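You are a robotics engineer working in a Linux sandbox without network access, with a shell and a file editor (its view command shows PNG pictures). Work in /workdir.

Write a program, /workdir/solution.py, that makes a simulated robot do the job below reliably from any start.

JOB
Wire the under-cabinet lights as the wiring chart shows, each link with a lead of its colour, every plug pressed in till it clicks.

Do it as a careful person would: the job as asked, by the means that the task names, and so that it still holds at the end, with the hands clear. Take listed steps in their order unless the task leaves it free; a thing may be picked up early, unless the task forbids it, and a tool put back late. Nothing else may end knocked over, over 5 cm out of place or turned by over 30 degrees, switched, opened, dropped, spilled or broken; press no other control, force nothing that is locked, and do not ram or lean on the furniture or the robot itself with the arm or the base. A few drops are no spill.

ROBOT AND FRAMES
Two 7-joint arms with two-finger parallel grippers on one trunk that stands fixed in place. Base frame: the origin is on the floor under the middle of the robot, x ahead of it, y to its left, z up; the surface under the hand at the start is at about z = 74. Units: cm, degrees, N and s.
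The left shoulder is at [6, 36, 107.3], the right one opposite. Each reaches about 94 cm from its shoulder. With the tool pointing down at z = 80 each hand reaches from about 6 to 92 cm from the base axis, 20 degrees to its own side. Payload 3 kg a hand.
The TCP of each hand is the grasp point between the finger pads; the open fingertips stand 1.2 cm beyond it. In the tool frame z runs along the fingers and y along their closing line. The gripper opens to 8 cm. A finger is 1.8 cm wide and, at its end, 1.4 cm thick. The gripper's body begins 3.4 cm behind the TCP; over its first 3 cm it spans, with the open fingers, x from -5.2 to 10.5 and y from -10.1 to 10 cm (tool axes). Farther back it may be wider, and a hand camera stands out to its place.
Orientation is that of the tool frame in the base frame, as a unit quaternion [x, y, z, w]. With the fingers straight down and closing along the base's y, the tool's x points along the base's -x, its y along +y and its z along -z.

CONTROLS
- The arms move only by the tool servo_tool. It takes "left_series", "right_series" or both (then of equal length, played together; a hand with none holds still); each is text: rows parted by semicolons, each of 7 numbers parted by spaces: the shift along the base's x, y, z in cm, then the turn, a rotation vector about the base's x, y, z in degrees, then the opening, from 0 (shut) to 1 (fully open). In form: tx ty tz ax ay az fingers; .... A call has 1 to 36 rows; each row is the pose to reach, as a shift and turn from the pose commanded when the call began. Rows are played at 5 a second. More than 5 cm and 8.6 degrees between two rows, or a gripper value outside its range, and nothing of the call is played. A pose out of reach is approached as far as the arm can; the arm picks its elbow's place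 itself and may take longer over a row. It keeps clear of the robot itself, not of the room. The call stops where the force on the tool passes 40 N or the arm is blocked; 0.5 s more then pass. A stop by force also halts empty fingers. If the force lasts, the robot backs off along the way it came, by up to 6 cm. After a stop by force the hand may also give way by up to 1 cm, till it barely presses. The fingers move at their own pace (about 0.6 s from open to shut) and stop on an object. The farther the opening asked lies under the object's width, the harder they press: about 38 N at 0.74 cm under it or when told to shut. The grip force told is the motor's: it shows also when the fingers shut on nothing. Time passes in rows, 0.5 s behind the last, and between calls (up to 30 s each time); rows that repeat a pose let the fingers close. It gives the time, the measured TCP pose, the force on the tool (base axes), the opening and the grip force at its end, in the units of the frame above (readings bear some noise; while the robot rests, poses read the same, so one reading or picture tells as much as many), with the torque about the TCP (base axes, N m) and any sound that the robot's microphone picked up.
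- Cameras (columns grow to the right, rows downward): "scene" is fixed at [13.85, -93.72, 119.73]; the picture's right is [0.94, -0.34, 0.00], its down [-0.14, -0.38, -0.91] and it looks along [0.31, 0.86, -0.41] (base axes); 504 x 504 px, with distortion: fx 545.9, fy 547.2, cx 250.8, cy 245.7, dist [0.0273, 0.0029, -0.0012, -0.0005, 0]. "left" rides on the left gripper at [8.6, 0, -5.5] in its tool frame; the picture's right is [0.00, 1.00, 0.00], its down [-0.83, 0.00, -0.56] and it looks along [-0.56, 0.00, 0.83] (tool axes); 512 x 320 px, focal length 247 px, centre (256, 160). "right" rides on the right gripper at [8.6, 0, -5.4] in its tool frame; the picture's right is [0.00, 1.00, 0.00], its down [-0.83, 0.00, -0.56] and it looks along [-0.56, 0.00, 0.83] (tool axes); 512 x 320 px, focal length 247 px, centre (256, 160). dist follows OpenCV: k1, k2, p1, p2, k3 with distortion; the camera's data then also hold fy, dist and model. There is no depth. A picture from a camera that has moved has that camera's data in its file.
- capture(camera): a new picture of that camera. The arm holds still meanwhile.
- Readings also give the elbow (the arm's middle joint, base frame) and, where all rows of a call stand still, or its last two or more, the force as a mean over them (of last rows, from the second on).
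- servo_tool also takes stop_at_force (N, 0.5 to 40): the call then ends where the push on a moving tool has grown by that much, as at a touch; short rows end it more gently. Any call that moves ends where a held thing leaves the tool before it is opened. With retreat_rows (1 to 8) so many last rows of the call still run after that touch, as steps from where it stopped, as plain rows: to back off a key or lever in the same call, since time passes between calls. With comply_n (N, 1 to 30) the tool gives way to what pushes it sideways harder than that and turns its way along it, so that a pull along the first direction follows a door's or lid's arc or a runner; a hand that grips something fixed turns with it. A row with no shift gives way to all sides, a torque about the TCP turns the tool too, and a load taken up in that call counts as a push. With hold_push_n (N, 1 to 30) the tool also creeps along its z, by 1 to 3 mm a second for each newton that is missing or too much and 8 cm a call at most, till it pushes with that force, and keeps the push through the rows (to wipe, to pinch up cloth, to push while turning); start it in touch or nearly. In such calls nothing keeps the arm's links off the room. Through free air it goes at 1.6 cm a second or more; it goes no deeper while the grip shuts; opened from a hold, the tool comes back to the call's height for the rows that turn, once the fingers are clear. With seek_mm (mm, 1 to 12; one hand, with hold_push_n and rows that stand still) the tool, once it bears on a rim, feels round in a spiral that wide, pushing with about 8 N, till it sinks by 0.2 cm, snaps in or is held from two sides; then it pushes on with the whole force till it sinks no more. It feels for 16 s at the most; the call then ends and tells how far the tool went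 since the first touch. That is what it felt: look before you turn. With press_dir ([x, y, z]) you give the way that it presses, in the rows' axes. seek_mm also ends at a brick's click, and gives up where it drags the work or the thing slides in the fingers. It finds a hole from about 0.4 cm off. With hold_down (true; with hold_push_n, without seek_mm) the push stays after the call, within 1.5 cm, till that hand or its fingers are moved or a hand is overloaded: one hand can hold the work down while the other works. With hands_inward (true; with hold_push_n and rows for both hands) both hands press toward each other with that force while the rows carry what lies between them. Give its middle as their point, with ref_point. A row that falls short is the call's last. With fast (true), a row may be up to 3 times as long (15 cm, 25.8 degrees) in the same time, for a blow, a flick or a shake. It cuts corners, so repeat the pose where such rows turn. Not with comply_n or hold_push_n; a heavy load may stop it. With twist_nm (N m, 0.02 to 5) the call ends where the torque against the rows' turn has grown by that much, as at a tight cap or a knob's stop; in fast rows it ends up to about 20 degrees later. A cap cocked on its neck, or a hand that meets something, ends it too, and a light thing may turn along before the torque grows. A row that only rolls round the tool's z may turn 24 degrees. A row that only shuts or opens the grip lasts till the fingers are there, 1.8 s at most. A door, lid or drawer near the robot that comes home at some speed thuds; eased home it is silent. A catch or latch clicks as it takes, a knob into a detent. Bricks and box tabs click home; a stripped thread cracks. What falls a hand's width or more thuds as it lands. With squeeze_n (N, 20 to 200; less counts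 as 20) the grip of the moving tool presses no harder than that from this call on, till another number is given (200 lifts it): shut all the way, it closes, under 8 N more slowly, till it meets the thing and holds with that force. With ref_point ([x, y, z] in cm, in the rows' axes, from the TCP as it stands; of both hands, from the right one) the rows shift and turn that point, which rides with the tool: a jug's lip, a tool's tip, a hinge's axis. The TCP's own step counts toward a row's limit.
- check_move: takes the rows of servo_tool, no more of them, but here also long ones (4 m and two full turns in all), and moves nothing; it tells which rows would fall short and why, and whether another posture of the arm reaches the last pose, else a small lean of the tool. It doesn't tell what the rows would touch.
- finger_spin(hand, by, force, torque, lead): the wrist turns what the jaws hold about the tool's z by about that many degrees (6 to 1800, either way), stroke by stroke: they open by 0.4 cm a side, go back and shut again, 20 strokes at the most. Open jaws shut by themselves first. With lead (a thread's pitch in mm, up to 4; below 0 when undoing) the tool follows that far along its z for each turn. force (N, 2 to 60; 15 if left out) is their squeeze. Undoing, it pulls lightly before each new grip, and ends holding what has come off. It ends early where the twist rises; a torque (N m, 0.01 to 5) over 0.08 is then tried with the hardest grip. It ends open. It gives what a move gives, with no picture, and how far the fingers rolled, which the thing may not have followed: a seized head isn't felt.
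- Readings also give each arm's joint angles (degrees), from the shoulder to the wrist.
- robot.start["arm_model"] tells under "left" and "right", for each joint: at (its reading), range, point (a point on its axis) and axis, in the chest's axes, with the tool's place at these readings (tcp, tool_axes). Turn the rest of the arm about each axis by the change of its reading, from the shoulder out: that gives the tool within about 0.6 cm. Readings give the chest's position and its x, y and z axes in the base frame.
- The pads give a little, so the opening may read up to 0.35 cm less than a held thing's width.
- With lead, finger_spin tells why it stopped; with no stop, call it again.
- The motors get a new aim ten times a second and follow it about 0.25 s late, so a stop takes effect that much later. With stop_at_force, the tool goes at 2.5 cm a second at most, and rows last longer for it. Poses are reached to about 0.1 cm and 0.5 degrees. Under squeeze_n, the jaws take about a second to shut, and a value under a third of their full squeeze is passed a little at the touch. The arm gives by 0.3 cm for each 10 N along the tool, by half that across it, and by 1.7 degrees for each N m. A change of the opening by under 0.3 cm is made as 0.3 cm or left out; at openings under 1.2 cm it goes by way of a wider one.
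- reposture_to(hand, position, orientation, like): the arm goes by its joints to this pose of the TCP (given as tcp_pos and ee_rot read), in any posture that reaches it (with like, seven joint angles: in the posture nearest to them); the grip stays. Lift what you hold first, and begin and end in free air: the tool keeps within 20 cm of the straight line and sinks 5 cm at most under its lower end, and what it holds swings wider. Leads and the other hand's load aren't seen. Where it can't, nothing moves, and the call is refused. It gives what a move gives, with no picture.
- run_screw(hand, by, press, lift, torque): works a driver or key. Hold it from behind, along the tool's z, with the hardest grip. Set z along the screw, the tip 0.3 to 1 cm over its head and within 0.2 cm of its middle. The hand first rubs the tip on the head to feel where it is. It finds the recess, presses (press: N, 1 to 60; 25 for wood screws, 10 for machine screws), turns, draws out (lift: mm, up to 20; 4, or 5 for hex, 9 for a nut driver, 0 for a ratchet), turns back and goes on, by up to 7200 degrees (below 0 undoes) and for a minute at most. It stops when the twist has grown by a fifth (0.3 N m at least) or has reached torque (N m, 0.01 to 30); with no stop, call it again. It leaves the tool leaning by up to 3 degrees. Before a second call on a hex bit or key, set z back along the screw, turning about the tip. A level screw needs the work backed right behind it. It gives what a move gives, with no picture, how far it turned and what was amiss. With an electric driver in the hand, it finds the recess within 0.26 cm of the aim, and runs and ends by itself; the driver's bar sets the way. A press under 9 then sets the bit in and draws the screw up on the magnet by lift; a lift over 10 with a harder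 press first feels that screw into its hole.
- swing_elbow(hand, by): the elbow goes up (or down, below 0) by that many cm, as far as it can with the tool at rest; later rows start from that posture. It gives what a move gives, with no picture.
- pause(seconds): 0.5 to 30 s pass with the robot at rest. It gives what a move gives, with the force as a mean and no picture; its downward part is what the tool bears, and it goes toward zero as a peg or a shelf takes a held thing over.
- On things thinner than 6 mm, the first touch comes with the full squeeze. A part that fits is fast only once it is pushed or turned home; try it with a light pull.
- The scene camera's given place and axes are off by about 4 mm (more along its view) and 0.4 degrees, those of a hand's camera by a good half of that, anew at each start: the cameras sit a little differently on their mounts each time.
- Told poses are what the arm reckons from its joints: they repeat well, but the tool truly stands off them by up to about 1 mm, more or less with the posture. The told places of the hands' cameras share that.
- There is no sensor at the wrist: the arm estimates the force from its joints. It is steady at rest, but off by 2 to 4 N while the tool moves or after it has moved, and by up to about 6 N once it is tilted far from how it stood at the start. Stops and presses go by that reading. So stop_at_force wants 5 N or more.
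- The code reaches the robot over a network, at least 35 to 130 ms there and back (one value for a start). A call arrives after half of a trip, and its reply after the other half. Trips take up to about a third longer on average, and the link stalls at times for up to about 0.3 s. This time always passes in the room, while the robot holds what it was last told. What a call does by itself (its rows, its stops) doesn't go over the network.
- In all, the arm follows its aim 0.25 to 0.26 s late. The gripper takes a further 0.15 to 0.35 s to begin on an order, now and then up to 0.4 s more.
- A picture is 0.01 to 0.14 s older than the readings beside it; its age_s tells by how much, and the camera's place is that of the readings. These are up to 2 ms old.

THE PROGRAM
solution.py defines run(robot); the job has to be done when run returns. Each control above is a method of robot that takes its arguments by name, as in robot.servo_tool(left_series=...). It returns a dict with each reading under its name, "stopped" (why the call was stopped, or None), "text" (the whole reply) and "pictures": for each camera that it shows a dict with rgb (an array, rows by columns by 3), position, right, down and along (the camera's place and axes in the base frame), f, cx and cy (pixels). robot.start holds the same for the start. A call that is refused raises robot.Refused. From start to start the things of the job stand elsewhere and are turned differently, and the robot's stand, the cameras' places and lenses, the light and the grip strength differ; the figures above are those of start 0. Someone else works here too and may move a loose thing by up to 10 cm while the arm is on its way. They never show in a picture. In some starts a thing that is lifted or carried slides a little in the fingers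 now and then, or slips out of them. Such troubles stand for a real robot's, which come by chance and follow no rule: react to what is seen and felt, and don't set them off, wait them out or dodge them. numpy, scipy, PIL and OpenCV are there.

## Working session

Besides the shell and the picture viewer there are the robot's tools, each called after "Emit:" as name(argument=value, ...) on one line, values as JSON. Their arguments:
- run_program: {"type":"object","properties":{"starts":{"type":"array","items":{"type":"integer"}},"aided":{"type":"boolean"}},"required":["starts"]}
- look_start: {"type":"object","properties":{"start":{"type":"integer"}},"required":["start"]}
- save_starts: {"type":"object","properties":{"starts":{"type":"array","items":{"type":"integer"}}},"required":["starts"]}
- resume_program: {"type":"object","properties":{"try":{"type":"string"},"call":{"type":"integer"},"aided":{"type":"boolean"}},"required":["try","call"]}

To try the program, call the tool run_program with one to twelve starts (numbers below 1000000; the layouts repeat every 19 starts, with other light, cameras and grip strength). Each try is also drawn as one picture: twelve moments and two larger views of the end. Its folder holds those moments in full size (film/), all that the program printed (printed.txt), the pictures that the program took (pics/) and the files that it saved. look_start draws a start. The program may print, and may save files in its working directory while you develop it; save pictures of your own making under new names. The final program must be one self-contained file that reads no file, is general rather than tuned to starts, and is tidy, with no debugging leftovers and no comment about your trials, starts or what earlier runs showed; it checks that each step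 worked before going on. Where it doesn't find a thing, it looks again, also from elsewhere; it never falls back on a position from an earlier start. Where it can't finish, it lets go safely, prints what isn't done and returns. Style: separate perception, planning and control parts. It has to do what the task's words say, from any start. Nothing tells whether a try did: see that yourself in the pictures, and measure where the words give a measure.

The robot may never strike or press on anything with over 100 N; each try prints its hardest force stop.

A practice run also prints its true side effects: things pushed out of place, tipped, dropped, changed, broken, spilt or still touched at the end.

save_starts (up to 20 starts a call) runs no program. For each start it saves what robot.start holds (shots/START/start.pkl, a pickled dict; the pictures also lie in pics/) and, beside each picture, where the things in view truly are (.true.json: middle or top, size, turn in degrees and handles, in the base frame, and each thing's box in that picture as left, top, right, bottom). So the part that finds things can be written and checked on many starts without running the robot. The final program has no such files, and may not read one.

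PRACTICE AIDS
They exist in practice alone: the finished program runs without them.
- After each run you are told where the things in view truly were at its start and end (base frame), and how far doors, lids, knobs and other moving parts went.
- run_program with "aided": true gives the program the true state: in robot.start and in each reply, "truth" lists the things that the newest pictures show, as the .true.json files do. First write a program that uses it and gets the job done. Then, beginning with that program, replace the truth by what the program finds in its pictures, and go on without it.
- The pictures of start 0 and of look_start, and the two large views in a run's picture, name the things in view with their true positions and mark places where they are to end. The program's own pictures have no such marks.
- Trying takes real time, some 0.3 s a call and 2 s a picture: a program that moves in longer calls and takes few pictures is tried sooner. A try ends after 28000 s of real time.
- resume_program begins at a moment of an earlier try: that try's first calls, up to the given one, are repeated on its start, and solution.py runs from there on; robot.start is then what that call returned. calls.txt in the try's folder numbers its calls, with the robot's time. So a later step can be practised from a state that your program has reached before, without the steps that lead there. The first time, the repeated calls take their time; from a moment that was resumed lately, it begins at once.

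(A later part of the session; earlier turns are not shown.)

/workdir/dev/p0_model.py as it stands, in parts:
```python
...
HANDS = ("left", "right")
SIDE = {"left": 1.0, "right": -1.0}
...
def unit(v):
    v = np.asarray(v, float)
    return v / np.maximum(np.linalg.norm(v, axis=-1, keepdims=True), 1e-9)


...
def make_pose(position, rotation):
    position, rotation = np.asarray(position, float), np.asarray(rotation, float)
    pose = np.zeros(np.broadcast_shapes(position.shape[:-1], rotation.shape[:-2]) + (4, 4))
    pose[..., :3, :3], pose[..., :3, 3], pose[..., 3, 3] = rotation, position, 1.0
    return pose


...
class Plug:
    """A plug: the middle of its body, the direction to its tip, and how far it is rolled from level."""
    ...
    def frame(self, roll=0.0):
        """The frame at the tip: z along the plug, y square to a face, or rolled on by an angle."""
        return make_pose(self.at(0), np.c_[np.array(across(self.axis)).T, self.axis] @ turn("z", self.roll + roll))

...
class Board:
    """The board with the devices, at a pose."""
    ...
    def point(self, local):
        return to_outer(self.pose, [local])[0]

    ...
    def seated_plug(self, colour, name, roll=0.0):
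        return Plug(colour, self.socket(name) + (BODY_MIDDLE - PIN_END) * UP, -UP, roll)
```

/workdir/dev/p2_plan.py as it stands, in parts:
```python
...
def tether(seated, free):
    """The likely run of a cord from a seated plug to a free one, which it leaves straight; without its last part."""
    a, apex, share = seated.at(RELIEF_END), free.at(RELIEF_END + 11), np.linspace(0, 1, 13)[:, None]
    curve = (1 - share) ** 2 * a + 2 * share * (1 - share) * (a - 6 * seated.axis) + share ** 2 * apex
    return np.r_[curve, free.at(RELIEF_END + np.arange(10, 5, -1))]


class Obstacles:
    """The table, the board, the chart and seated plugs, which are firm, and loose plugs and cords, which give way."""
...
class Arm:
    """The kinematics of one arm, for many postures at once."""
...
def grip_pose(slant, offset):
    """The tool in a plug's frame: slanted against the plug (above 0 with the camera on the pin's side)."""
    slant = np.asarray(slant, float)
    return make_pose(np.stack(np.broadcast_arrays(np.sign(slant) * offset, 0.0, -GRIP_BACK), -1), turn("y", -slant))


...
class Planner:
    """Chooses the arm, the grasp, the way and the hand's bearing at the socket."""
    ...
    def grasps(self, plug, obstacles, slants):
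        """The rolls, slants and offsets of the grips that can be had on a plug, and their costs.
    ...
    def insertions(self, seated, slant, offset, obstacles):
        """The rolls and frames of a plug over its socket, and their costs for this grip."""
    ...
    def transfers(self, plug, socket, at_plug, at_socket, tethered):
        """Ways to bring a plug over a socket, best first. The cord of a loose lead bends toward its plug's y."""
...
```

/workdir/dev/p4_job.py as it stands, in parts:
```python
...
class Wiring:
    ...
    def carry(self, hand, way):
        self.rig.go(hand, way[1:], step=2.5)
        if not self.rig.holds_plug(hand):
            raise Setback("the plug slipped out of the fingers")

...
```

```bash
cd /workdir && cat dev/rec.py dev/hook.py dev/tr.py dev/vv.py dev/load.py; ls runs/ | tail -20; sed -n 118,125p dev/p1_percept.py
```

```text
# ---- development recorder (never part of the final program)
import pickle as _pk, time as _tm
class Rec:
    def __init__(s,robot):
        s._r=robot; s.start=robot.start; s.Refused=robot.Refused; s.log=[]; s.f=open('trace.txt','w'); s.t0=_tm.time(); s.truth=robot.start.get('truth'); s.n=0; s.st={k:v for k,v in robot.start.items() if k not in('pictures','text','arm_model')}
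    def note(s,*a): print(*a,file=s.f,flush=True)
    def __getattr__(s,name):
        fn=getattr(s._r,name)
        def call(**kw):
            short={k:(('%d rows'%(v.count(';')+1)) if k.endswith('_series') else (np.round(v,1).tolist() if isinstance(v,list) else v)) for k,v in kw.items()}
            try: o=fn(**kw)
            except s.Refused as e:
                s.note('  REFUSED',name,short,e); raise
            s.n+=1; s.st.update({k:v for k,v in o.items() if k not in('pictures','text','truth')})
            h=kw.get('hand') or kw.get('camera') or ('left' if 'left_series' in kw else 'right')
            if o.get('truth'): s.truth=o['truth']
            extra=[l for l in o['text'].split('\n') if l.startswith(('heard','the ')) or name=='check_move']
            if name=='check_move': s.note('  %d'%s.n,name,short,o['text'][:300].replace('\n',' | '))
            elif name=='capture': s.note('  %d'%s.n,name,h,'#%d'%len(s.log))
            else: s.note('  %d'%s.n,name,short,'t=%.0f/%.0f'%(o['time_s'],_tm.time()-s.t0),o.get(h+'_tcp_pos'),'w',o.get(h+'_gripper_width'),'F',o.get(h+'_contact_force'),'q',np.round(o.get(h+'_joint angles',[0])).astype(int).tolist(),'STOP '+o['stopped'] if o.get('stopped') else '',*extra)
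            if name=='capture':
                p=dict(o['pictures'][kw['camera']]); 
                s.log.append((str(s.n),kw['camera'],p,dict(s.st,truth=o.get('truth'))))
            return o
        return call
    def save(s):
        for e in s.log:
            if not isinstance(e[2]['rgb'],bytes): e[2]['rgb']=cv2.imencode('.png',np.asarray(e[2]['rgb']))[1].tobytes()
        _pk.dump(s.log,open('log.pkl','wb'))
_run=run
def run(robot):
    global note,note_truth,dev_view,dev_scene
    np.set_printoptions(precision=2,suppress=True,linewidth=250)
    rec=Rec(robot); note=rec.note
    def note_truth(p):
        T=[t for t in (rec.truth or []) if 'plug' in t['name']]
        if T:
            t=min(T,key=lambda t:np.linalg.norm(p.at(2.4)-t['centre']))
            note('truth',t['name'],t['centre'],'yaw',t.get('yaw'),'tilt',t.get('tilt'),'| err',p.at(2.4)-t['centre'],'mine az %.0f tilt %.0f'%(np.degrees(np.arctan2(p.axis[1],p.axis[0])),np.degrees(np.arccos(-p.axis[2]))))
    def dev_view(rig,h): rig.view(h)
    def dev_scene(rig): rig.call('capture',camera='scene')
    try: _run(rec)
    except Exception:
        import traceback; note(traceback.format_exc()); print(traceback.format_exc()[-600:])
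    finally: rec.save()
import sys,re
# compact trace: python dev/tr.py RUN [from_call] [to_call]
lo=int(sys.argv[2]) if len(sys.argv)>2 else 0; hi=int(sys.argv[3]) if len(sys.argv)>3 else 1e9
n=0; cap=None; prev=''
for l in open(f'/workdir/runs/{sys.argv[1]}/trace.txt'):
    l=l.rstrip(); m=re.match(r'  (\d+) ',l)
    if m: n=int(m.group(1))
    c=re.search(r'capture \w+ #(\d+)',l)
    if c: cap=c.group(1)
    if lo<=n<=hi:
        if not m:
            if not l.startswith(('inspect','loose')) or 'all' in sys.argv: print(f'[{n} #{cap}]',l[:230])
        elif "stop_at_force': 8" in prev and "4 rows'}" in l: print(f'[{n}] closed w',re.search(r' w (\S+)',l).group(1))
        elif ('STOP' in l and 'seek_mm' not in l) or 'leant' in l or 'pop' in l or 'thud' in l or 'fall short' in l: print(f'[{n}]',re.sub(r'; the commanded.*?one','',l[l.find('STOP') if 'STOP' in l else l.find('}'):])[:170])
    prev=l
exec(open('/workdir/dev/load.py').read())
L=loadlog(sys.argv[1]); idx=[i for i in eval(sys.argv[2]) if i<len(L)]; sc=float(sys.argv[4]) if len(sys.argv)>4 else 1
ims=[]
for i in idx:
    im=L[i][2]['rgb'][:,:,::-1]
    im=np.ascontiguousarray(im if L[i][1]=='scene' else im[::-1,::-1]); im=cv2.resize(im,None,fx=sc,fy=sc,interpolation=cv2.INTER_AREA if sc<1 else cv2.INTER_CUBIC)
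    cv2.putText(im,f'#{i} {L[i][1][0]} c{L[i][0]}',(4,im.shape[0]-6),0,0.5,(0,255,255),1); ims.append(im)
cv2.imwrite('/workdir/tmp/v.png',mont(ims,int(sys.argv[3]) if len(sys.argv)>3 else 4)); print(len(L))
import sys,glob,pickle,json,numpy as np,cv2,time
np.set_printoptions(precision=2,suppress=True,linewidth=200)
for f in sorted(glob.glob('/workdir/dev/p[0-9]_*.py')): exec(compile(open(f).read(),f,'exec'))
def oldview(e,mounts):
    tag,h,p,st=e
    T=make_pose(st[h+'_tcp_pos'],Rotation.from_quat(st[h+'_ee_rot']).as_matrix())
    return View(p,h,T,st[h+'_gripper_width'],mounts[h])
def mont(ims, cols):
    h=max(i.shape[0] for i in ims); w=max(i.shape[1] for i in ims)
    M=np.zeros(((len(ims)+cols-1)//cols*h,cols*w,3),np.uint8)
    for k,i in enumerate(ims): M[(k//cols)*h:(k//cols)*h+i.shape[0],(k%cols)*w:(k%cols)*w+i.shape[1]]=i
    return M
def draw(v,plugs=(),board=None,txt='',sc=1,base=None):
    im=np.ascontiguousarray((v.rgb if base is None else base)[:,:,::-1]).copy()
    if sc!=1: im=cv2.resize(im,None,fx=sc,fy=sc,interpolation=cv2.INTER_CUBIC)
    P=lambda X: tuple(int(round(c)) for c in (v.project(X)[0]+.5)*sc-.5)
    if board is not None:
        for n in SOCKETS: cv2.circle(im,P(board.socket(n)),1,(0,255,0),-1)
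    for p in plugs:
        cv2.line(im,P(p.at(0)),P(p.at(4.8)),(0,200,0),1); cv2.circle(im,P(p.at(0)),2,(255,0,255),-1)
        cv2.circle(im,P(p.at(1)),1,(0,255,255),-1);cv2.circle(im,P(p.at(3.6)),1,(0,255,255),-1)
    im=np.ascontiguousarray(im[::-1,::-1]); cv2.putText(im,txt,(5,im.shape[0]-8),0,0.5,(0,255,255),1); return im
def loadlog(run):
    L=pickle.load(open(f'/workdir/runs/{run}/log.pkl','rb'))
    for e in L:
        if isinstance(e[2]['rgb'],bytes): e[2]['rgb']=cv2.imdecode(np.frombuffer(e[2]['rgb'],'u1'),1)
    return L
007_start6
007_start7
007_start8
007_start9
008_start0
009_start0
010_start19
010_start20
010_start22
010_start23
010_start25
010_start29
011_start30
011_start31
011_start32
011_start33
011_start34
011_start35
011_start36
011_start37
    for yaw in np.arange(-20, 20.1, 0.8):
        match = np.zeros((len(xs), len(ys)))
        cells = pad + np.round(points @ turn("z", yaw).T / cell).astype(int)
        for (i, j, _), height, weight in zip(cells, points[:, 2], weights):
            match += layers[height][i:i + len(xs), j:j + len(ys)] @ weight
        i, j = np.unravel_index(match.argmax(), match.shape)
        best = max(best, (match[i, j], (xs[i], ys[j], TABLE_Z, yaw)), key=lambda item: item[0])
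    return Board(*best[1]) if best[0] > 0.12 * np.abs(weights).sum() else None
```

```bash
cd /workdir && python dev/tr.py 011_start36 | cut -c1-260 | head -150
```

```text
[29 #10] board [60.06  5.98 74.07 -0.1 ] 24 7 {'left': array([-0.04,  0.11,  0.22, -0.13, -0.02, -0.07]), 'right': array([ 0.05, -0.1 , -0.32, -0.14,  0.07, -0.15])}
[29 #10] ===== ('white', 'hub 2', 'range IN') 0
[33 #10] transfer right 1.97 slant -65 offset -0.93 droll 0 grasp z [ 0.39 -0.16 -0.91] end z [ 0.69 -0.58 -0.42] 58
[35 #11] hover [ 0.01 -0.23 -0.  ] [-0.02 -0.05  0.  ] 0.97 0.97 1.0
[35 #11] truth white barrel plug [55.0, 4.4, 74.6] yaw -115.0 tilt 90 | err [-0.22  0.06  0.12] mine az -26 tilt 90
[38] closed w 1.22
[42 #12] seek 0.0 [-0.11  0.19 -2.61] radial -0.2 w 1.22 True
[45 #12] ===== ('white', 'hub 2', 'range IN') 0
[55 #16] free [([-1.3, -8.2, 1.4], [-0.63, 0.46, -0.62], 51, 0.99), ([-9.4, 7.1, 1.1], [0.75, 0.58, -0.31], 4, 0.81), ([-11.0, 8.3, 0.6], [0.65, 0.76, 0.02], -4, 0.72), ([2.0, -2.5, 10.7], [-0.82, -0.02, 0.58], 4, 0.62), ([-2.8, -6.4, 10.1
[55 #16] truth white barrel plug [58.7, -2.2, 75.6] yaw 81.0 tilt 50 | err [ 0.06 -0.02 -0.07] mine az 144 tilt 52
[59 #16] transfer left 1.84 slant 50 offset 0.93 droll 165 grasp z [ 0.69 -0.32 -0.64] end z [ 0.43  0.25 -0.87] 48
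[60 #16] LAY OUT
[63] closed w 1.24
[64] } t=133/215 [43.54, 0.79, 83.88] w 1.24 F [0.9, 1.4, -0.4] q [-53, -64, 111, 133, 56, 35, -130]  heard: pop
[67] closed w 2.24
[69 #16] ===== ('white', 'hub 2', 'range IN') 1
[88 #20] transfer right 2.55 slant 46 offset 0.93 droll 180 grasp z [ 0.47  0.51 -0.72] end z [ 0.55 -0.46 -0.69] 65
[90 #21] hover [-0.05 -0.3  -0.  ] [ 0.06 -0.06  0.  ] 0.99 0.99 1.0
[90 #21] truth white barrel plug [49.5, 0.6, 74.9] yaw -48.0 tilt 82 | err [ 0.04 -0.05 -0.18] mine az 42 tilt 90
[93] closed w 1.24
[96 #22] seek 0.0 [-0.07  0.16 -2.37] radial 0.17 w 1.24 False
[97 #22] rock 5.0 False
[98 #22] rock 10.0 True
[101 #22] ===== ('white', 'hub 2', 'range IN') 0
[111 #26] free [([-2.7, -6.8, 1.3], [-0.7, 0.54, -0.47], 51, 0.99), ([-9.1, 7.4, 1.0], [0.77, 0.6, -0.22], 5, 0.84), ([-11.0, 8.4, 0.5], [0.66, 0.75, 0.04], -4, 0.77)]
[111 #26] truth white barrel plug [57.3, -0.8, 75.5] yaw 73.0 tilt 62 | err [ 0.07 -0.06 -0.12] mine az 142 tilt 62
[115 #26] transfer left 2.09 slant 50 offset 0.93 droll 180 grasp z [ 0.59 -0.49 -0.64] end z [ 0.5  -0.   -0.87] 46
[116 #26] LAY OUT
[119] closed w 1.24
[120] } t=268/432 [43.41, -3.97, 83.74] w 1.24 F [1.6, 0.4, 0.4] q [-52, -65, 113, 131, 80, 27, -172]  heard: pop
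[123] closed w 2.24
[125 #26] ===== ('white', 'hub 2', 'range IN') 1
[144 #30] transfer right 2.76 slant -58 offset -0.93 droll 0 grasp z [ 0.5   0.18 -0.85] end z [ 0.65 -0.55 -0.53] 51
[146 #31] hover [ 0.45  0.04 -0.  ] [ 0.02 -0.05  0.  ] 0.79 0.79 1.0
[146 #31] truth white barrel plug [49.3, -3.9, 74.9] yaw -74.0 tilt 83 | err [ 0.36  0.12 -0.18] mine az 17 tilt 90
[149] closed w 1.24
[153 #32] seek 0.0 [-0.13  0.06 -2.78] radial -0.15 w 1.24 False
[154 #32] rock -5.0 False
[155 #32] rock -10.0 True
[158 #32] ===== ('white', 'hub 2', 'range IN') 0
[168 #36] free [([-5.4, -4.4, 0.8], [-0.76, 0.63, -0.15], 5, 0.99), ([-9.1, 7.4, 1.0], [0.77, 0.6, -0.23], 3, 0.85), ([-11.0, 8.3, 0.6], [0.66, 0.75, 0.02], -4, 0.75), ([1.1, -2.5, 11.3], [-0.67, 0.12, 0.74], 78, 0.61)]
[180 #40] free [([-5.4, -4.3, 0.9], [-0.76, 0.63, -0.14], 6, 0.99), ([-9.2, 7.3, 1.3], [0.77, 0.61, -0.17], -36, 0.77), ([20.5, 13.4, 6.6], [-0.24, 0.97, 0.02], 78, 0.61), ([19.8, 11.1, 9.5], [-0.24, 0.96, 0.17], 34, 0.61), ([19.4, 12.1, 7.
[183 #40] transfer left 3.2 slant 50 offset 0.93 droll 165 grasp z [ 0.69 -0.32 -0.64] end z [ 0.5  -0.   -0.87] 53
[184 #40] LAY OUT
[187] closed w 1.24
[188] } t=418/634 [45.1, -3.33, 96.03] w 1.24 F [1.5, -0.6, 1.0] q [-44, -67, 94, 133, 74, 41, -160]  heard: pop
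[191] closed w 2.24
[193 #40] ===== ('white', 'hub 2', 'range IN') 1
[211 #44] transfer left 3.81 slant 40 offset 0.93 droll 180 grasp z [ 0.7   0.3  -0.64] end z [ 0.   -0.64 -0.77] 47
[213 #45] hover [ 0.08 -0.02 -0.  ] [ 0.02 -0.05  0.  ] 0.99 0.99 1.0
[213 #45] truth white barrel plug [49.2, -3.9, 74.9] yaw -71.0 tilt 84 | err [-0.08  0.02 -0.18] mine az 21 tilt 90
[216] closed w 1.24
[219 #46] seek 0.0 [ 0.12  0.07 -2.4 ] radial 0.07 w 1.24 False
[220 #46] rock 5.0 False
[221 #46] rock 10.0 True
[224 #46] ===== ('white', 'hub 2', 'range IN') 0
[234 #50] free [([-4.5, -3.5, 1.5], [-0.26, 0.84, -0.48], 37, 0.99), ([-9.1, 7.3, 1.1], [0.79, 0.59, -0.16], -2, 0.82), ([-10.9, 8.3, 0.6], [0.66, 0.74, 0.08], -5, 0.74), ([11.1, -13.6, 8.8], [-0.39, -0.92, -0.06], 110, 0.51)]
[234 #50] truth white barrel plug [55.5, 2.5, 75.5] yaw 50.0 tilt 61 | err [ 0.07 -0.06  0.08] mine az 107 tilt 61
[238 #50] transfer right 3.49 slant -60 offset -0.93 droll 180 grasp z [-0.    0.87 -0.5 ] end z [ 0.5  -0.   -0.87] 44
[239 #50] LAY OUT
[242] closed w 1.24
[243] } t=551/825 [52.23, -3.97, 78.55] w 1.24 F [-2.7, 0.7, -1.9] q [-64, -81, 114, 126, 104, 37, -15]  heard: pop
[245] closed w 2.22
[247 #50] ===== ('white', 'hub 2', 'range IN') 1
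[279 #60] free [([-7.8, -31.7, 0.5], [0.98, 0.16, -0.08], 9, 0.87), ([-9.0, 7.5, 1.0], [0.77, 0.63, -0.13], 23, 0.86), ([-6.8, -35.9, 0.7], [0.96, 0.26, 0.05], 18, 0.82), ([-10.9, 8.4, 0.7], [0.68, 0.73, -0.07], -1, 0.81)]
[290 #64] free [([-11.0, 8.3, 0.8], [0.64, 0.76, 0.05], 5, 0.86), ([-9.0, 7.4, 0.9], [0.77, 0.61, -0.17], 1, 0.85)]
[293 #64] transfer left 7.0 slant 50 offset 0.93 droll 180 grasp z [ 0.39  0.32 -0.87] end z [ 0.43  0.25 -0.87] 76
[295 #65] hover [0.01 0.03 0.  ] [ 0.01 -0.01 -0.02] 0.86 0.92 1.0
[295 #65] truth white barrel plug [51.0, 13.4, 74.9] yaw 38.0 tilt 79 | err [-0.04 -0.03  0.08] mine az 37 tilt 79
[295 #65] LAY OUT
[297] STOP stopped in row 6 (left hand): the force on the tool changed by as much as was asked; the commanded pose now lies on the row's line, as far along as the tool got
[298] closed w 3.48
[300 #65] SETBACK something is in the fingers' way
[301 #66] ===== ('white', 'hub 2', 'range IN') 2
[334 #76] free [([-7.9, -31.5, 0.7], [0.98, 0.19, -0.05], -2, 0.97), ([-6.9, -35.9, 0.7], [0.97, 0.24, 0.04], -6, 0.92), ([-9.0, 7.5, 1.0], [0.77, 0.63, -0.12], 21, 0.9), ([-10.9, 8.4, 0.6], [0.66, 0.75, -0.02], 26, 0.85), ([1.6, 27.8, 4.8]
[346 #80] free [([-7.8, -31.7, 0.6], [0.95, 0.3, 0.07], 2, 0.99), ([-6.9, -36.0, 0.6], [0.98, 0.22, 0.02], 0, 0.97), ([-12.9, -30.9, 0.6], [-0.12, -0.99, -0.06], 4, 0.75), ([-13.3, -27.1, 1.1], [-0.81, 0.3, -0.51], 20, 0.65)]
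[350 #80] transfer left 4.67 slant 55 offset 0.93 droll 180 grasp z [ 0.58  0.13 -0.81] end z [ 0.53 -0.63 -0.57] 24
[352 #81] hover [-0.01  0.01  0.05] [ 0.   -0.   -0.02] 0.97 0.99 1.0
[352 #81] truth white barrel plug [53.1, -30.0, 74.6] yaw -77.0 tilt 90 | err [-0.1  -0.01  0.12] mine az 13 tilt 90
[355] closed w 1.22
[359 #82] seek 0.0 [-0.06  0.05 -2.7 ] radial 0.08 w 1.22 True
[362 #82] ===== ('white', 'hub 2', 'range IN') 0
[372 #86] free [([-2.8, -6.7, 1.6], [-0.53, 0.57, -0.63], 50, 0.99), ([-9.1, 7.3, 1.1], [0.78, 0.6, -0.19], 2, 0.81), ([-10.9, 8.4, 0.6], [0.67, 0.74, 0.09], -4, 0.8), ([-16.7, 1.8, 0.2], [-0.6, -0.76, 0.25], 49, 0.64), ([-11.6, -20.2, 2.6]
[372 #86] truth white barrel plug [57.3, -0.7, 75.6] yaw 68.0 tilt 51 | err [ 0.02 -0.09  0.16] mine az 133 tilt 51
[376 #86] transfer right 4.55 slant 34 offset 0.93 droll 90 grasp z [ 0.01  0.52 -0.85] end z [ 0.55  0.1  -0.83] 29
[378 #87] hover [-0.01  0.01 -0.01] [-0. -0. -0.] 0.99 0.99 1.0
[378 #87] truth white barrel plug [57.3, -0.7, 75.6] yaw 68.0 tilt 51 | err [ 0.01 -0.08  0.15] mine az 133 tilt 51
[381] closed w 1.24
[384 #88] seek 0.0 [-0.29 -0.15 -2.88] radial 0.33 w 1.22 True
[387 #88] ===== ('white', 'hub 1', 'sink IN') 0
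[390 #88] transfer left 8.74 slant 40 offset 0.93 droll 180 grasp z [ 0.62  0.45 -0.64] end z [ 0.56 -0.32 -0.77] 54
[392 #89] hover [-0.37 -0.24 -0.  ] [-0.02  0.02  0.  ] 0.99 0.99 1.0
[392 #89] truth white barrel plug [51.0, 13.4, 74.9] yaw 38.0 tilt 79 | err [ 0.05  0.06 -0.18] mine az 38 tilt 90
[394] STOP stopped in row 7 (left hand): the force on the tool changed by as much as was asked; the commanded pose now lies on the row's line, as far along as the tool got
[395] closed w 3.56
[397 #89] SETBACK something is in the fingers' way
[398 #90] ===== ('white', 'hub 1', 'sink IN') 1
[431 #100] free [([-12.9, -30.9, 0.5], [-0.18, -0.98, 0.07], 2, 0.96), ([-15.0, -27.2, 6.0], [-0.39, -0.13, 0.91], -24, 0.94), ([-13.6, -26.4, 1.3], [-0.86, 0.36, -0.36], -28, 0.92), ([-9.5, 7.3, 1.0], [0.75, 0.64, -0.16], 11, 0.84), ([-11.1
[443 #104] free [([-13.0, -30.9, 0.6], [-0.17, -0.98, 0.01], 1, 0.99), ([-13.5, -26.5, 1.1], [-0.85, 0.35, -0.39], -1, 0.92)]
[447 #104] transfer left 4.06 slant -65 offset -0.93 droll 180 grasp z [-0.06 -0.43 -0.9 ] end z [ 0.89  0.16 -0.42] 49
[449 #105] hover [-0.01  0.    0.03] [ 0.01 -0.   -0.01] 0.93 0.68 1.0
[449 #105] truth white barrel plug [47.1, -24.9, 74.6] yaw 12.0 tilt 90 | err [-0.04  0.1   0.12] mine az -100 tilt 90
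[451] STOP stopped in row 7 (left hand): the force on the tool changed by as much as was asked; the commanded pose now lies on the row's line, as far along as the tool got
[452] closed w 3.48
[454 #105] SETBACK something is in the fingers' way
[455 #106] ===== ('white', 'hub 1', 'sink IN') 2
[488 #116] free [([-14.7, -27.2, 1.0], [-0.93, 0.32, -0.16], 37, 0.93), ([-11.5, -32.1, 0.5], [0.22, -0.96, 0.16], 8, 0.9), ([-9.5, 7.3, 1.0], [0.75, 0.64, -0.15], 21, 0.84), ([-14.0, -27.8, 6.2], [-0.29, -0.01, 0.96], 6, 0.8), ([-11.1, 8.5,
[500 #120] free [([-11.5, -32.0, 0.6], [0.23, -0.97, -0.01], 2, 0.99), ([-14.7, -27.2, 1.0], [-0.93, 0.35, -0.12], 42, 0.92)]
[503 #120] transfer right 2.01 slant 90 offset 0.93 droll 0 grasp z [ 0.04  0.02 -1.  ] end z [ 0.  0. -1.] 39
[505 #121] hover [-0.05 -0.03  0.09] [-0.   -0.    0.01] 0.99 0.99 1.0
[505 #121] truth white barrel plug [48.5, -26.0, 74.6] yaw 13.0 tilt 90 | err [-0.09  0.11  0.12] mine az -77 tilt 90
[505 #121] LAY OUT
[508] closed w 1.24
[512] closed w 2.24
[514 #121] ===== ('white', 'hub 1', 'sink IN') 3
[546 #131] free [([-15.4, -10.5, 0.9], [-0.49, -0.87, 0.03], 39, 0.91), ([-10.0, -4.9, 0.8], [0.87, 0.48, 0.07], 12, 0.91), ([-9.5, 7.3, 1.0], [0.76, 0.63, -0.17], 11, 0.85), ([-11.0, 8.6, 0.7], [0.67, 0.74, -0.05], 32, 0.79), ([1.9, 27.8, 4
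[557 #135] free [([-10.0, -5.0, 0.8], [0.87, 0.49, 0.09], 7, 0.99), ([-15.4, -10.6, 0.9], [-0.47, -0.88, -0.02], 47, 0.92), ([-13.9, -7.2, 0.7], [0.33, 0.94, -0.12], 47, 0.53)]
[560 #135] transfer left 3.39 slant -90 offset -0.93 droll 180 grasp z [ 0.02  0.15 -0.99] end z [ 0.  0. -1.] 23
[562 #136] hover [ 0.09  0.03 -0.14] [ 0.    0.   -0.09] 0.95 0.99 1.0
[562 #136] truth white barrel plug [50.0, 1.0, 74.7] yaw 119.0 tilt 93 | err [ 0.02 -0.06  0.02] mine az 30 tilt 90
[562 #136] LAY OUT
[565] closed w 1.24
[568] closed w 2.24
[570 #136] ===== ('white', 'hub 1', 'sink IN') 4
[603 #146] free [([-10.0, -29.9, 0.6], [0.89, 0.45, 0.01], -1, 0.96), ([-9.5, 7.3, 1.0], [0.76, 0.63, -0.16], 9, 0.84), ([-11.1, 8.5, 0.7], [0.66, 0.75, -0.02], 28, 0.8)]
[625 #152] free [([-10.1, -30.0, 0.7], [0.89, 0.45, 0.02], 1, 0.99), ([-22.6, -39.3, 0.8], [-1.0, 0.08, -0.02], -40, 0.98)]
[629 #152] transfer left 5.22 slant -65 offset -0.93 droll 180 grasp z [ 0.38  0.22 -0.9 ] end z [ 0.89  0.16 -0.42] 24
[631 #153] hover [ 0.05  0.   -0.07] [ 0.   -0.   -0.02] 0.98 0.94 1.0
[631 #153] truth white barrel plug [50.0, -24.0, 74.6] yaw 117.0 tilt 90 | err [-0.1  -0.04  0.12] mine az 27 tilt 90
[634] closed w 1.24
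[638 #154] seek 0.0 [-0.06 -0.06 -2.83] radial -0.07 w 1.22 True
[641 #154] ===== ('white', 'hub 1', 'sink IN') 0
[651 #158] free [([0.3, 7.6, 3.0], [-0.12, 0.89, -0.44], -4, 0.97), ([-9.5, 7.2, 1.0], [0.76, 0.62, -0.19], 2, 0.87), ([-11.1, 8.5, 0.7], [0.66, 0.75, 0.0], 3, 0.87), ([-1.2, 6.5, 9.0], [-0.37, 0.26, 0.89], -35, 0.62)]
[651 #158] truth white barrel plug [60.3, 13.6, 77.0] yaw -171.0 tilt 63 | err [ 0.04 -0.11  0.16] mine az 98 tilt 64
[654] } left hand would fall short: row 10, 11, 12 (row 10: joint 7 at its end (1 is at the shoulder); short by 0.2 cm and 28.0 degrees; another posture of the arm reaches the 
[656] } left hand would fall short: row 10, 11, 12 (row 10: joint 7 at its end (1 is at the shoulder); short by 0.6 cm and 30.0 degrees; another posture of the arm reaches the 
[659 #158] transfer right 2.65 slant -75 offset -0.93 droll 180 grasp z [ 0.95  0.17 -0.26] end z [ 0.22  0.13 -0.97] 46
[660 #158] LAY OUT
[663] closed w 1.24
[664] } t=1379/1921 [45.71, 1.51, 96.0] w 1.24 F [1.8, -0.2, -0.1] q [-40, 37, 86, 134, -74, 45, 46]  heard: pop
[667] closed w 2.24
[669 #158] ===== ('white', 'hub 1', 'sink IN') 1
[701 #168] free [([-10.3, -7.3, 0.9], [-0.36, 0.93, -0.02], 52, 0.99), ([-15.9, -9.9, 0.9], [-0.99, -0.1, 0.03], 19, 0.98), ([-9.5, 7.3, 1.0], [0.76, 0.63, -0.16], 10, 0.88), ([-11.1, 8.5, 0.7], [0.67, 0.74, -0.04], 30, 0.8)]
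[712 #172] free [([-16.0, -10.0, 0.9], [-0.99, -0.11, -0.0], 25, 0.99), ([-10.3, -7.3, 1.0], [-0.37, 0.93, 0.02], 51, 0.99), ([-11.1, 8.5, 0.6], [0.65, 0.76, 0.03], 2, 0.87), ([-9.6, 7.2, 1.1], [0.76, 0.62, -0.2], 2, 0.79)]
[712 #172] SETBACK no way is found to take the lead
[713 #173] ===== ('white', 'hub 1', 'sink IN') 2
[747 #183] free [([-16.0, -9.9, 0.9], [-0.99, -0.1, 0.04], 20, 0.98), ([-10.3, -7.3, 0.9], [-0.36, 0.93, -0.02], 52, 0.97), ([-9.5, 7.3, 1.0], [0.75, 0.64, -0.16], 19, 0.85), ([-11.0, 8.5, 0.6], [0.69, 0.72, -0.06], -2, 0.81), ([-10.4, -9.6,
[758 #187] free [([-10.3, -7.3, 0.9], [-0.35, 0.94, -0.01], 47, 0.99), ([-16.0, -10.0, 0.9], [-0.99, -0.11, -0.01], 27, 0.99), ([-11.1, 8.4, 0.7], [0.66, 0.75, 0.02], 2, 0.9), ([-9.6, 7.2, 1.1], [0.76, 0.63, -0.17], 3, 0.9), ([3.3, -2.7, 6.6
[761 #187] transfer left 3.16 slant 90 offset 0.55 droll 135 grasp z [-0.03 -0.03 -1.  ] end z [ 0.  0. -1.] 13
[763 #188] hover [-0.01  0.02  0.  ] [-0. -0. -0.] 0.99 0.99 1.0
```

```bash
cd /workdir && cat tmp/t16.py; cat dev/st.py; python dev/vv.py 011_start36 "[6,7,8,9,13,14,15,16]" 3 1
```

```text
exec(open('/workdir/dev/load.py').read())
s=pickle.load(open('shots/0/start.pkl','rb'))
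chest=make_pose(s['chest position'],np.array(s['chest axes']).T)
pl=Planner({h:Arm(s['arm_model'][h],chest,SIDE[h]) for h in HANDS})
b=Board(58,0,74,0); seated={}
for col,a,c in LINKS:
    cords=[cord_between(seated[u],seated[v]) for _,u,v in LINKS if u in seated and v in seated]
    seated[a]=b.seated_plug(col,a)
    for sg in (1,-1):
        f=Plug(col,b.socket(a)+[-5.3,5.3*sg,0],unit([-.57,-.49*sg,-.67]),45); f.centre[2]=75.6
        t=time.time(); T=pl.transfers(f,c,Obstacles(b,seated.values(),[],cords+[tether(seated[a],f)]),Obstacles(b,seated.values(),[],cords),True); x=T[0]
        print(c,'side',sg,len(T),'%.1fs'%(time.time()-t),may_hang_from(f,seated[a]),x.entry.hand,'%.2f'%x.entry.cost,'slant %.0f'%np.degrees(np.arctan2(-x.grip[0, 2], x.grip[2, 2])),x.grip[0,3],'grasp z',x.hover[:3,2],'end z',x.carry[-1][:3,2])
    seated[c]=b.seated_plug(col,c)
import sys,re,glob,pickle,numpy as np
from scipy.spatial.transform import Rotation
rows=[]
for d in sorted(glob.glob(f'/workdir/runs/{sys.argv[1]}_start*')):
    L=pickle.load(open(d+'/log.pkl','rb')); cur=None; prev=''; teth=False
    for l in open(d+'/trace.txt'):
        if l.startswith('====='): link=l; teth=False
        if l.startswith('free'): teth=True
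        m=re.match(r'transfer (\w+) (\S+) slant (\S+) offset (\S+) droll (\S+)',l)
        if m: cur=dict(run=d.split('start')[-1],link=re.findall("'(.*?)'",link),teth=teth,hand=m[1],cost=float(m[2]),slant=int(m[3]),off=float(m[4]),droll=int(m[5]),w=None,tilt=None,res='',n=0,err=''); rows.append(cur)
        if cur is not None:
            c=re.match(r'  (\d+) ',l)
            if c and not cur['n']: cur['n']=int(c[1])
            if l.startswith('truth') and not cur['err']: cur['err']=re.sub(r'.*yaw (\S+) tilt (\S+) \| err (\[.*\]) mine az (\S+) tilt (\S+)\n',r't\2/\5',l)
            if "stop_at_force': 8" in prev and "4 rows'}" in l and cur['w'] is None: cur['w']=float(re.search(r' w (\S+)',l)[1])
            c=re.search(r'capture (left|right) #(\d+)',l)
            if c and cur['w'] and 1<cur['w'] and cur['tilt'] is None and not cur['res']:
                st=L[int(c[2])][3]; tcp=np.array(st[c[1]+'_tcp_pos'])
                T=[t for t in st['truth'] or [] if 'plug' in t['name'] and np.linalg.norm(t['centre']-tcp)<2.5]
                cur['tilt']=T[0].get('tilt',0) if T else -1
                if T:
                    R=Rotation.from_quat(st[c[1]+'_ee_rot']).as_matrix(); x=np.cross(R[:,1],[0,0,-1.]); e=np.array(T[0]['centre'])-tcp
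                    cur['e']='dx %.2f dz %.2f'%(e@x+cur['off'],e[2]+0.7)
            if l.startswith(('seek','rock')): cur['res']+=l[0].upper() if 'True' in l else l[0]
            if l.startswith('SETBACK'): cur['res']+=' '+l[8:40].strip(); cur=None
            elif l.startswith('====='): cur=None
        prev=l
for r in sorted(rows,key=lambda r:(r['teth'],r['slant'])):
    if len(sys.argv)>2 and not eval(sys.argv[2],r): continue
    print('T' if r['teth'] else 'L',r['run'],r['n'],r['link'][1],r['hand'][0],'%.1f'%r['cost'],'sl',r['slant'],r['off'],'dr',r['droll'],r['err'],'w',r['w'],'tilt',r['tilt'],r.get('e',''),r['res'])
287
```

View /workdir/tmp/v.png

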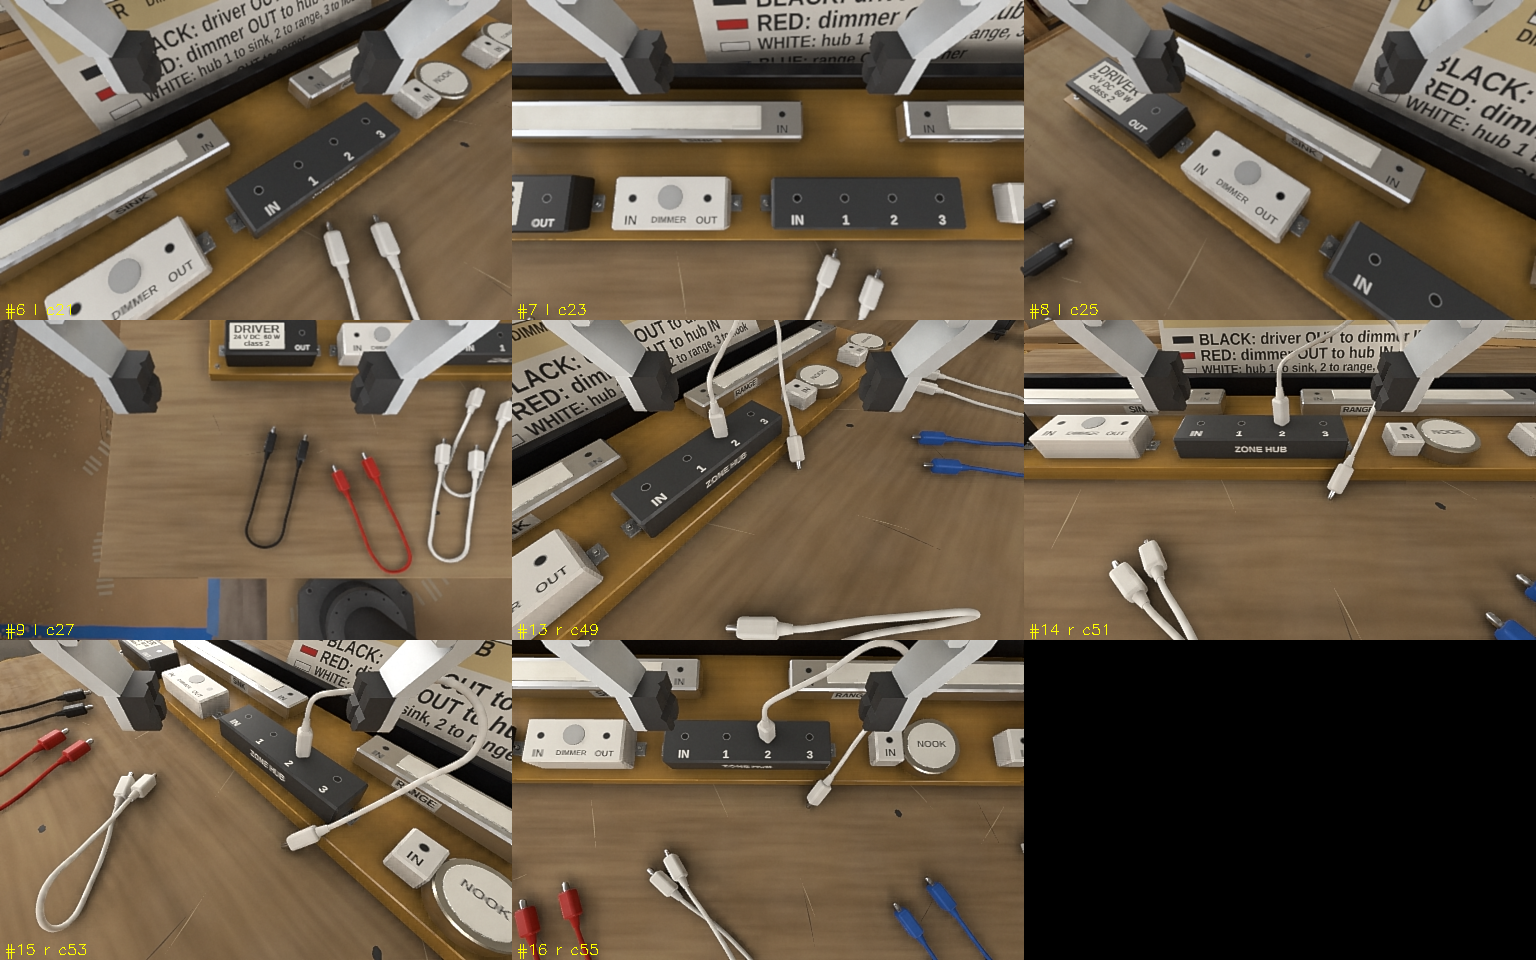

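```bash
cd /workdir && cat > tmp/t19.py <<'E'
exec(open('/workdir/dev/load.py').read())
s=pickle.load(open('shots/0/start.pkl','rb'))
chest=make_pose(s['chest position'],np.array(s['chest axes']).T)
pl=Planner({h:Arm(s['arm_model'][h],chest,SIDE[h]) for h in HANDS})
b=Board(60.06,5.98,74.07,-0.1); seated={}
seated['hub 2']=b.seated_plug('white','hub 2')
for loc,ax,roll in (([-1.3,-8.2,1.4],[-0.63,0.46,-0.62],51),([-2.7,-6.8,1.3],[-0.7,0.54,-0.47],51),([-4.5,-3.5,1.5],[-0.26,0.84,-0.48],37)):
    f=Plug('white',b.point(loc),unit(ax),roll)
    ob=Obstacles(b,seated.values(),[],[tether(seated['hub 2'],f)])
    g=pl.grasps(f,ob,pl.UPRIGHT_SLANTS)
    o=np.argsort(g[3]); print(len(o)); 
    for k in o[:10]:
        tool=f.frame(g[0][k])@grip_pose(g[1][k],g[2][k]); print([round(float(c[k]),2) for c in g],tool[:3,2],tool[:3,1])
    t=time.time(); T=pl.transfers(f,'range IN',ob,Obstacles(b,seated.values()),True); print(len(T),time.time()-t)
    for x in T[:3]: print(x.entry.hand,'%.2f'%x.entry.cost,'slant %.0f'%np.degrees(np.arctan2(-x.grip[0, 2], x.grip[2, 2])),x.grip[0,3],'grasp z',x.hover[:3,2],'end z',x.carry[-1][:3,2])
E
python tmp/t19.py; grep -n -B2 -A8 "^free (\[\?(\?\[-1.3\|^free \[(\[-1.3" runs/011_start36/trace.txt | cut -c1-250
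```

```text
7
[105.0, 60.0, 0.93, 0.89] [ 0.29  0.23 -0.93] [0.33 0.89 0.32]
[105.0, 50.0, 0.93, 0.96] [ 0.13  0.29 -0.95] [0.33 0.89 0.32]
[105.0, 72.0, 0.93, 1.81] [ 0.47  0.14 -0.87] [0.33 0.89 0.32]
[105.0, 42.0, 0.93, 2.18] [-0.    0.34 -0.94] [0.33 0.89 0.32]
[285.0, -72.0, 0.93, 2.21] [ 0.47  0.14 -0.87] [-0.33 -0.89 -0.32]
[285.0, -60.0, 0.93, 2.23] [ 0.29  0.23 -0.93] [-0.33 -0.89 -0.32]
[285.0, -50.0, 0.93, 5.5] [ 0.13  0.29 -0.95] [-0.33 -0.89 -0.32]
0 1.8808281421661377
7
[105.0, 60.0, 0.93, 0.95] [ 0.16  0.32 -0.93] [0.41 0.84 0.36]
[105.0, 50.0, 0.93, 1.28] [ 0.    0.39 -0.92] [0.41 0.84 0.36]
[105.0, 72.0, 0.93, 1.94] [ 0.34  0.22 -0.91] [0.41 0.84 0.36]
[285.0, -60.0, 0.93, 2.29] [ 0.16  0.32 -0.93] [-0.41 -0.84 -0.36]
[285.0, -72.0, 0.93, 2.34] [ 0.34  0.22 -0.91] [-0.41 -0.84 -0.36]
[105.0, 42.0, 0.93, 2.73] [-0.13  0.44 -0.89] [0.41 0.84 0.36]
[285.0, -50.0, 0.93, 5.76] [ 0.    0.39 -0.92] [-0.41 -0.84 -0.36]
0 1.7968084812164307
7
[120.0, 60.0, 0.55, 1.62] [ 0.31  0.15 -0.94] [0.82 0.45 0.34]
[120.0, 72.0, 0.55, 2.3] [ 0.4  -0.03 -0.92] [0.82 0.45 0.34]
[120.0, 50.0, 0.55, 2.6] [ 0.22  0.3  -0.93] [0.82 0.45 0.34]
[300.0, -72.0, 0.55, 2.7] [ 0.4  -0.03 -0.92] [-0.82 -0.45 -0.34]
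[300.0, -60.0, 0.55, 2.92] [ 0.31  0.15 -0.94] [-0.82 -0.45 -0.34]
[120.0, 42.0, 0.55, 3.61] [ 0.14  0.42 -0.9 ] [0.82 0.45 0.34]
[300.0, -50.0, 0.55, 6.25] [ 0.22  0.3  -0.93] [-0.82 -0.45 -0.34]
0 1.666541576385498
63-  55 capture right #16
64-loose [('red', [47.0, 23.8], 0.99), ('red', [45.2, 27.8], 0.98), ('white', [52.0, -25.5], 0.98), ('white', [53.2, -29.9], 0.96), ('blue', [47.9, -14.9], 0.94), ('blue', [45.3, -11.1], 0.94), ('black', [49.7, 33.1], 0.93), ('black', [50.7, 37.4], 0
65:free [([-1.3, -8.2, 1.4], [-0.63, 0.46, -0.62], 51, 0.99), ([-9.4, 7.1, 1.1], [0.75, 0.58, -0.31], 4, 0.81), ([-11.0, 8.3, 0.6], [0.65, 0.76, 0.02], -4, 0.72), ([2.0, -2.5, 10.7], [-0.82, -0.02, 0.58], 4, 0.62), ([-2.8, -6.4, 10.1], [-0.29, 0.26, 
66-truth white barrel plug [58.7, -2.2, 75.6] yaw 81.0 tilt 50 | err [ 0.06 -0.02 -0.07] mine az 144 tilt 52
67-  56 servo_tool {'right_series': '4 rows'} t=112/174 [58.04, 3.42, 106.03] w 8.0 F [-0.4, -2.1, -2.2] q [30, 34, 5, 69, 11, 97, 33] 
68-  57 reposture_to {'hand': 'right', 'position': [32.0, -62.0, 112.0], 'orientation': [0.4, 0.9, 0.0, 0.0], 'like': [-45.0, -25.0, 0.0, 140.0, 0.0, 60.0, 0.0]} t=115/177 [31.96, -62.01, 111.99] w 8.0 F [0.6, -0.9, -2.3] q [-46, -34, 0, 144, 0, 70, 
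69-  58 reposture_to {'hand': 'left', 'position': [55.4, 7.4, 106.0], 'orientation': [0.2, 0.9, -0.1, 0.4], 'like': [-52.2, -40.9, 85.7, 135.3, 105.2, 21.1, -69.5]} t=118/179 [55.34, 7.37, 106.02] w 8.0 F [0.9, 1.4, 1.5] q [-52, -41, 86, 135, 105, 21
70-  59 check_move {'left_series': '12 rows'} every row is in reach
71-transfer left 1.84 slant 50 offset 0.93 droll 165 grasp z [ 0.69 -0.32 -0.64] end z [ 0.43  0.25 -0.87] 48
72-  60 servo_tool {'left_series': '6 rows'} t=120/182 [55.41, 7.53, 83.58] w 8.0 F [1.8, 0.7, 2.0] q [-72, -66, 113, 131, 151, 34, -91] 
73-LAY OUT
```

```bash
cd /workdir && cat >> tmp/t19.py <<'E'
print('---')
ob2=Obstacles(b,seated.values())
for sl in (28,34,42,50,60,72,-50,-60,-72):
    r,fr,c=pl.insertions(b.seated_plug('white','range IN'),sl,0.93,ob2)
    z=(fr@grip_pose(sl,.93))[:,:3,2]
    print(sl,[(int(np.degrees(np.arctan2(zz[1],zz[0]))),round(float(cc),1)) for zz,cc in zip(z,c) if cc<1e3])
E
python tmp/t19.py | sed -n '/---/,$p'
```

```text
---
28 [(0, 0.3), (-9, 0.3), (-20, 1.0), (-40, 0.8), (-50, 0.6), (-59, 0.6), (-70, 0.7), (-80, 0.9), (80, 0.8), (69, 0.7), (59, 0.6), (50, 0.6), (40, 0.8), (19, 0.4), (10, 0.3)]
34 [(0, 0.4), (-10, 0.6), (-20, 1.0), (-70, 0.8), (80, 1.3), (69, 1.1), (59, 1.1), (50, 1.0), (40, 1.0), (19, 0.8), (10, 0.5)]
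42 []
50 []
60 []
72 []
-50 [(80, 1.4), (70, 0.7), (60, 0.6), (50, 0.5)]
-60 [(50, 0.7)]
-72 []
```

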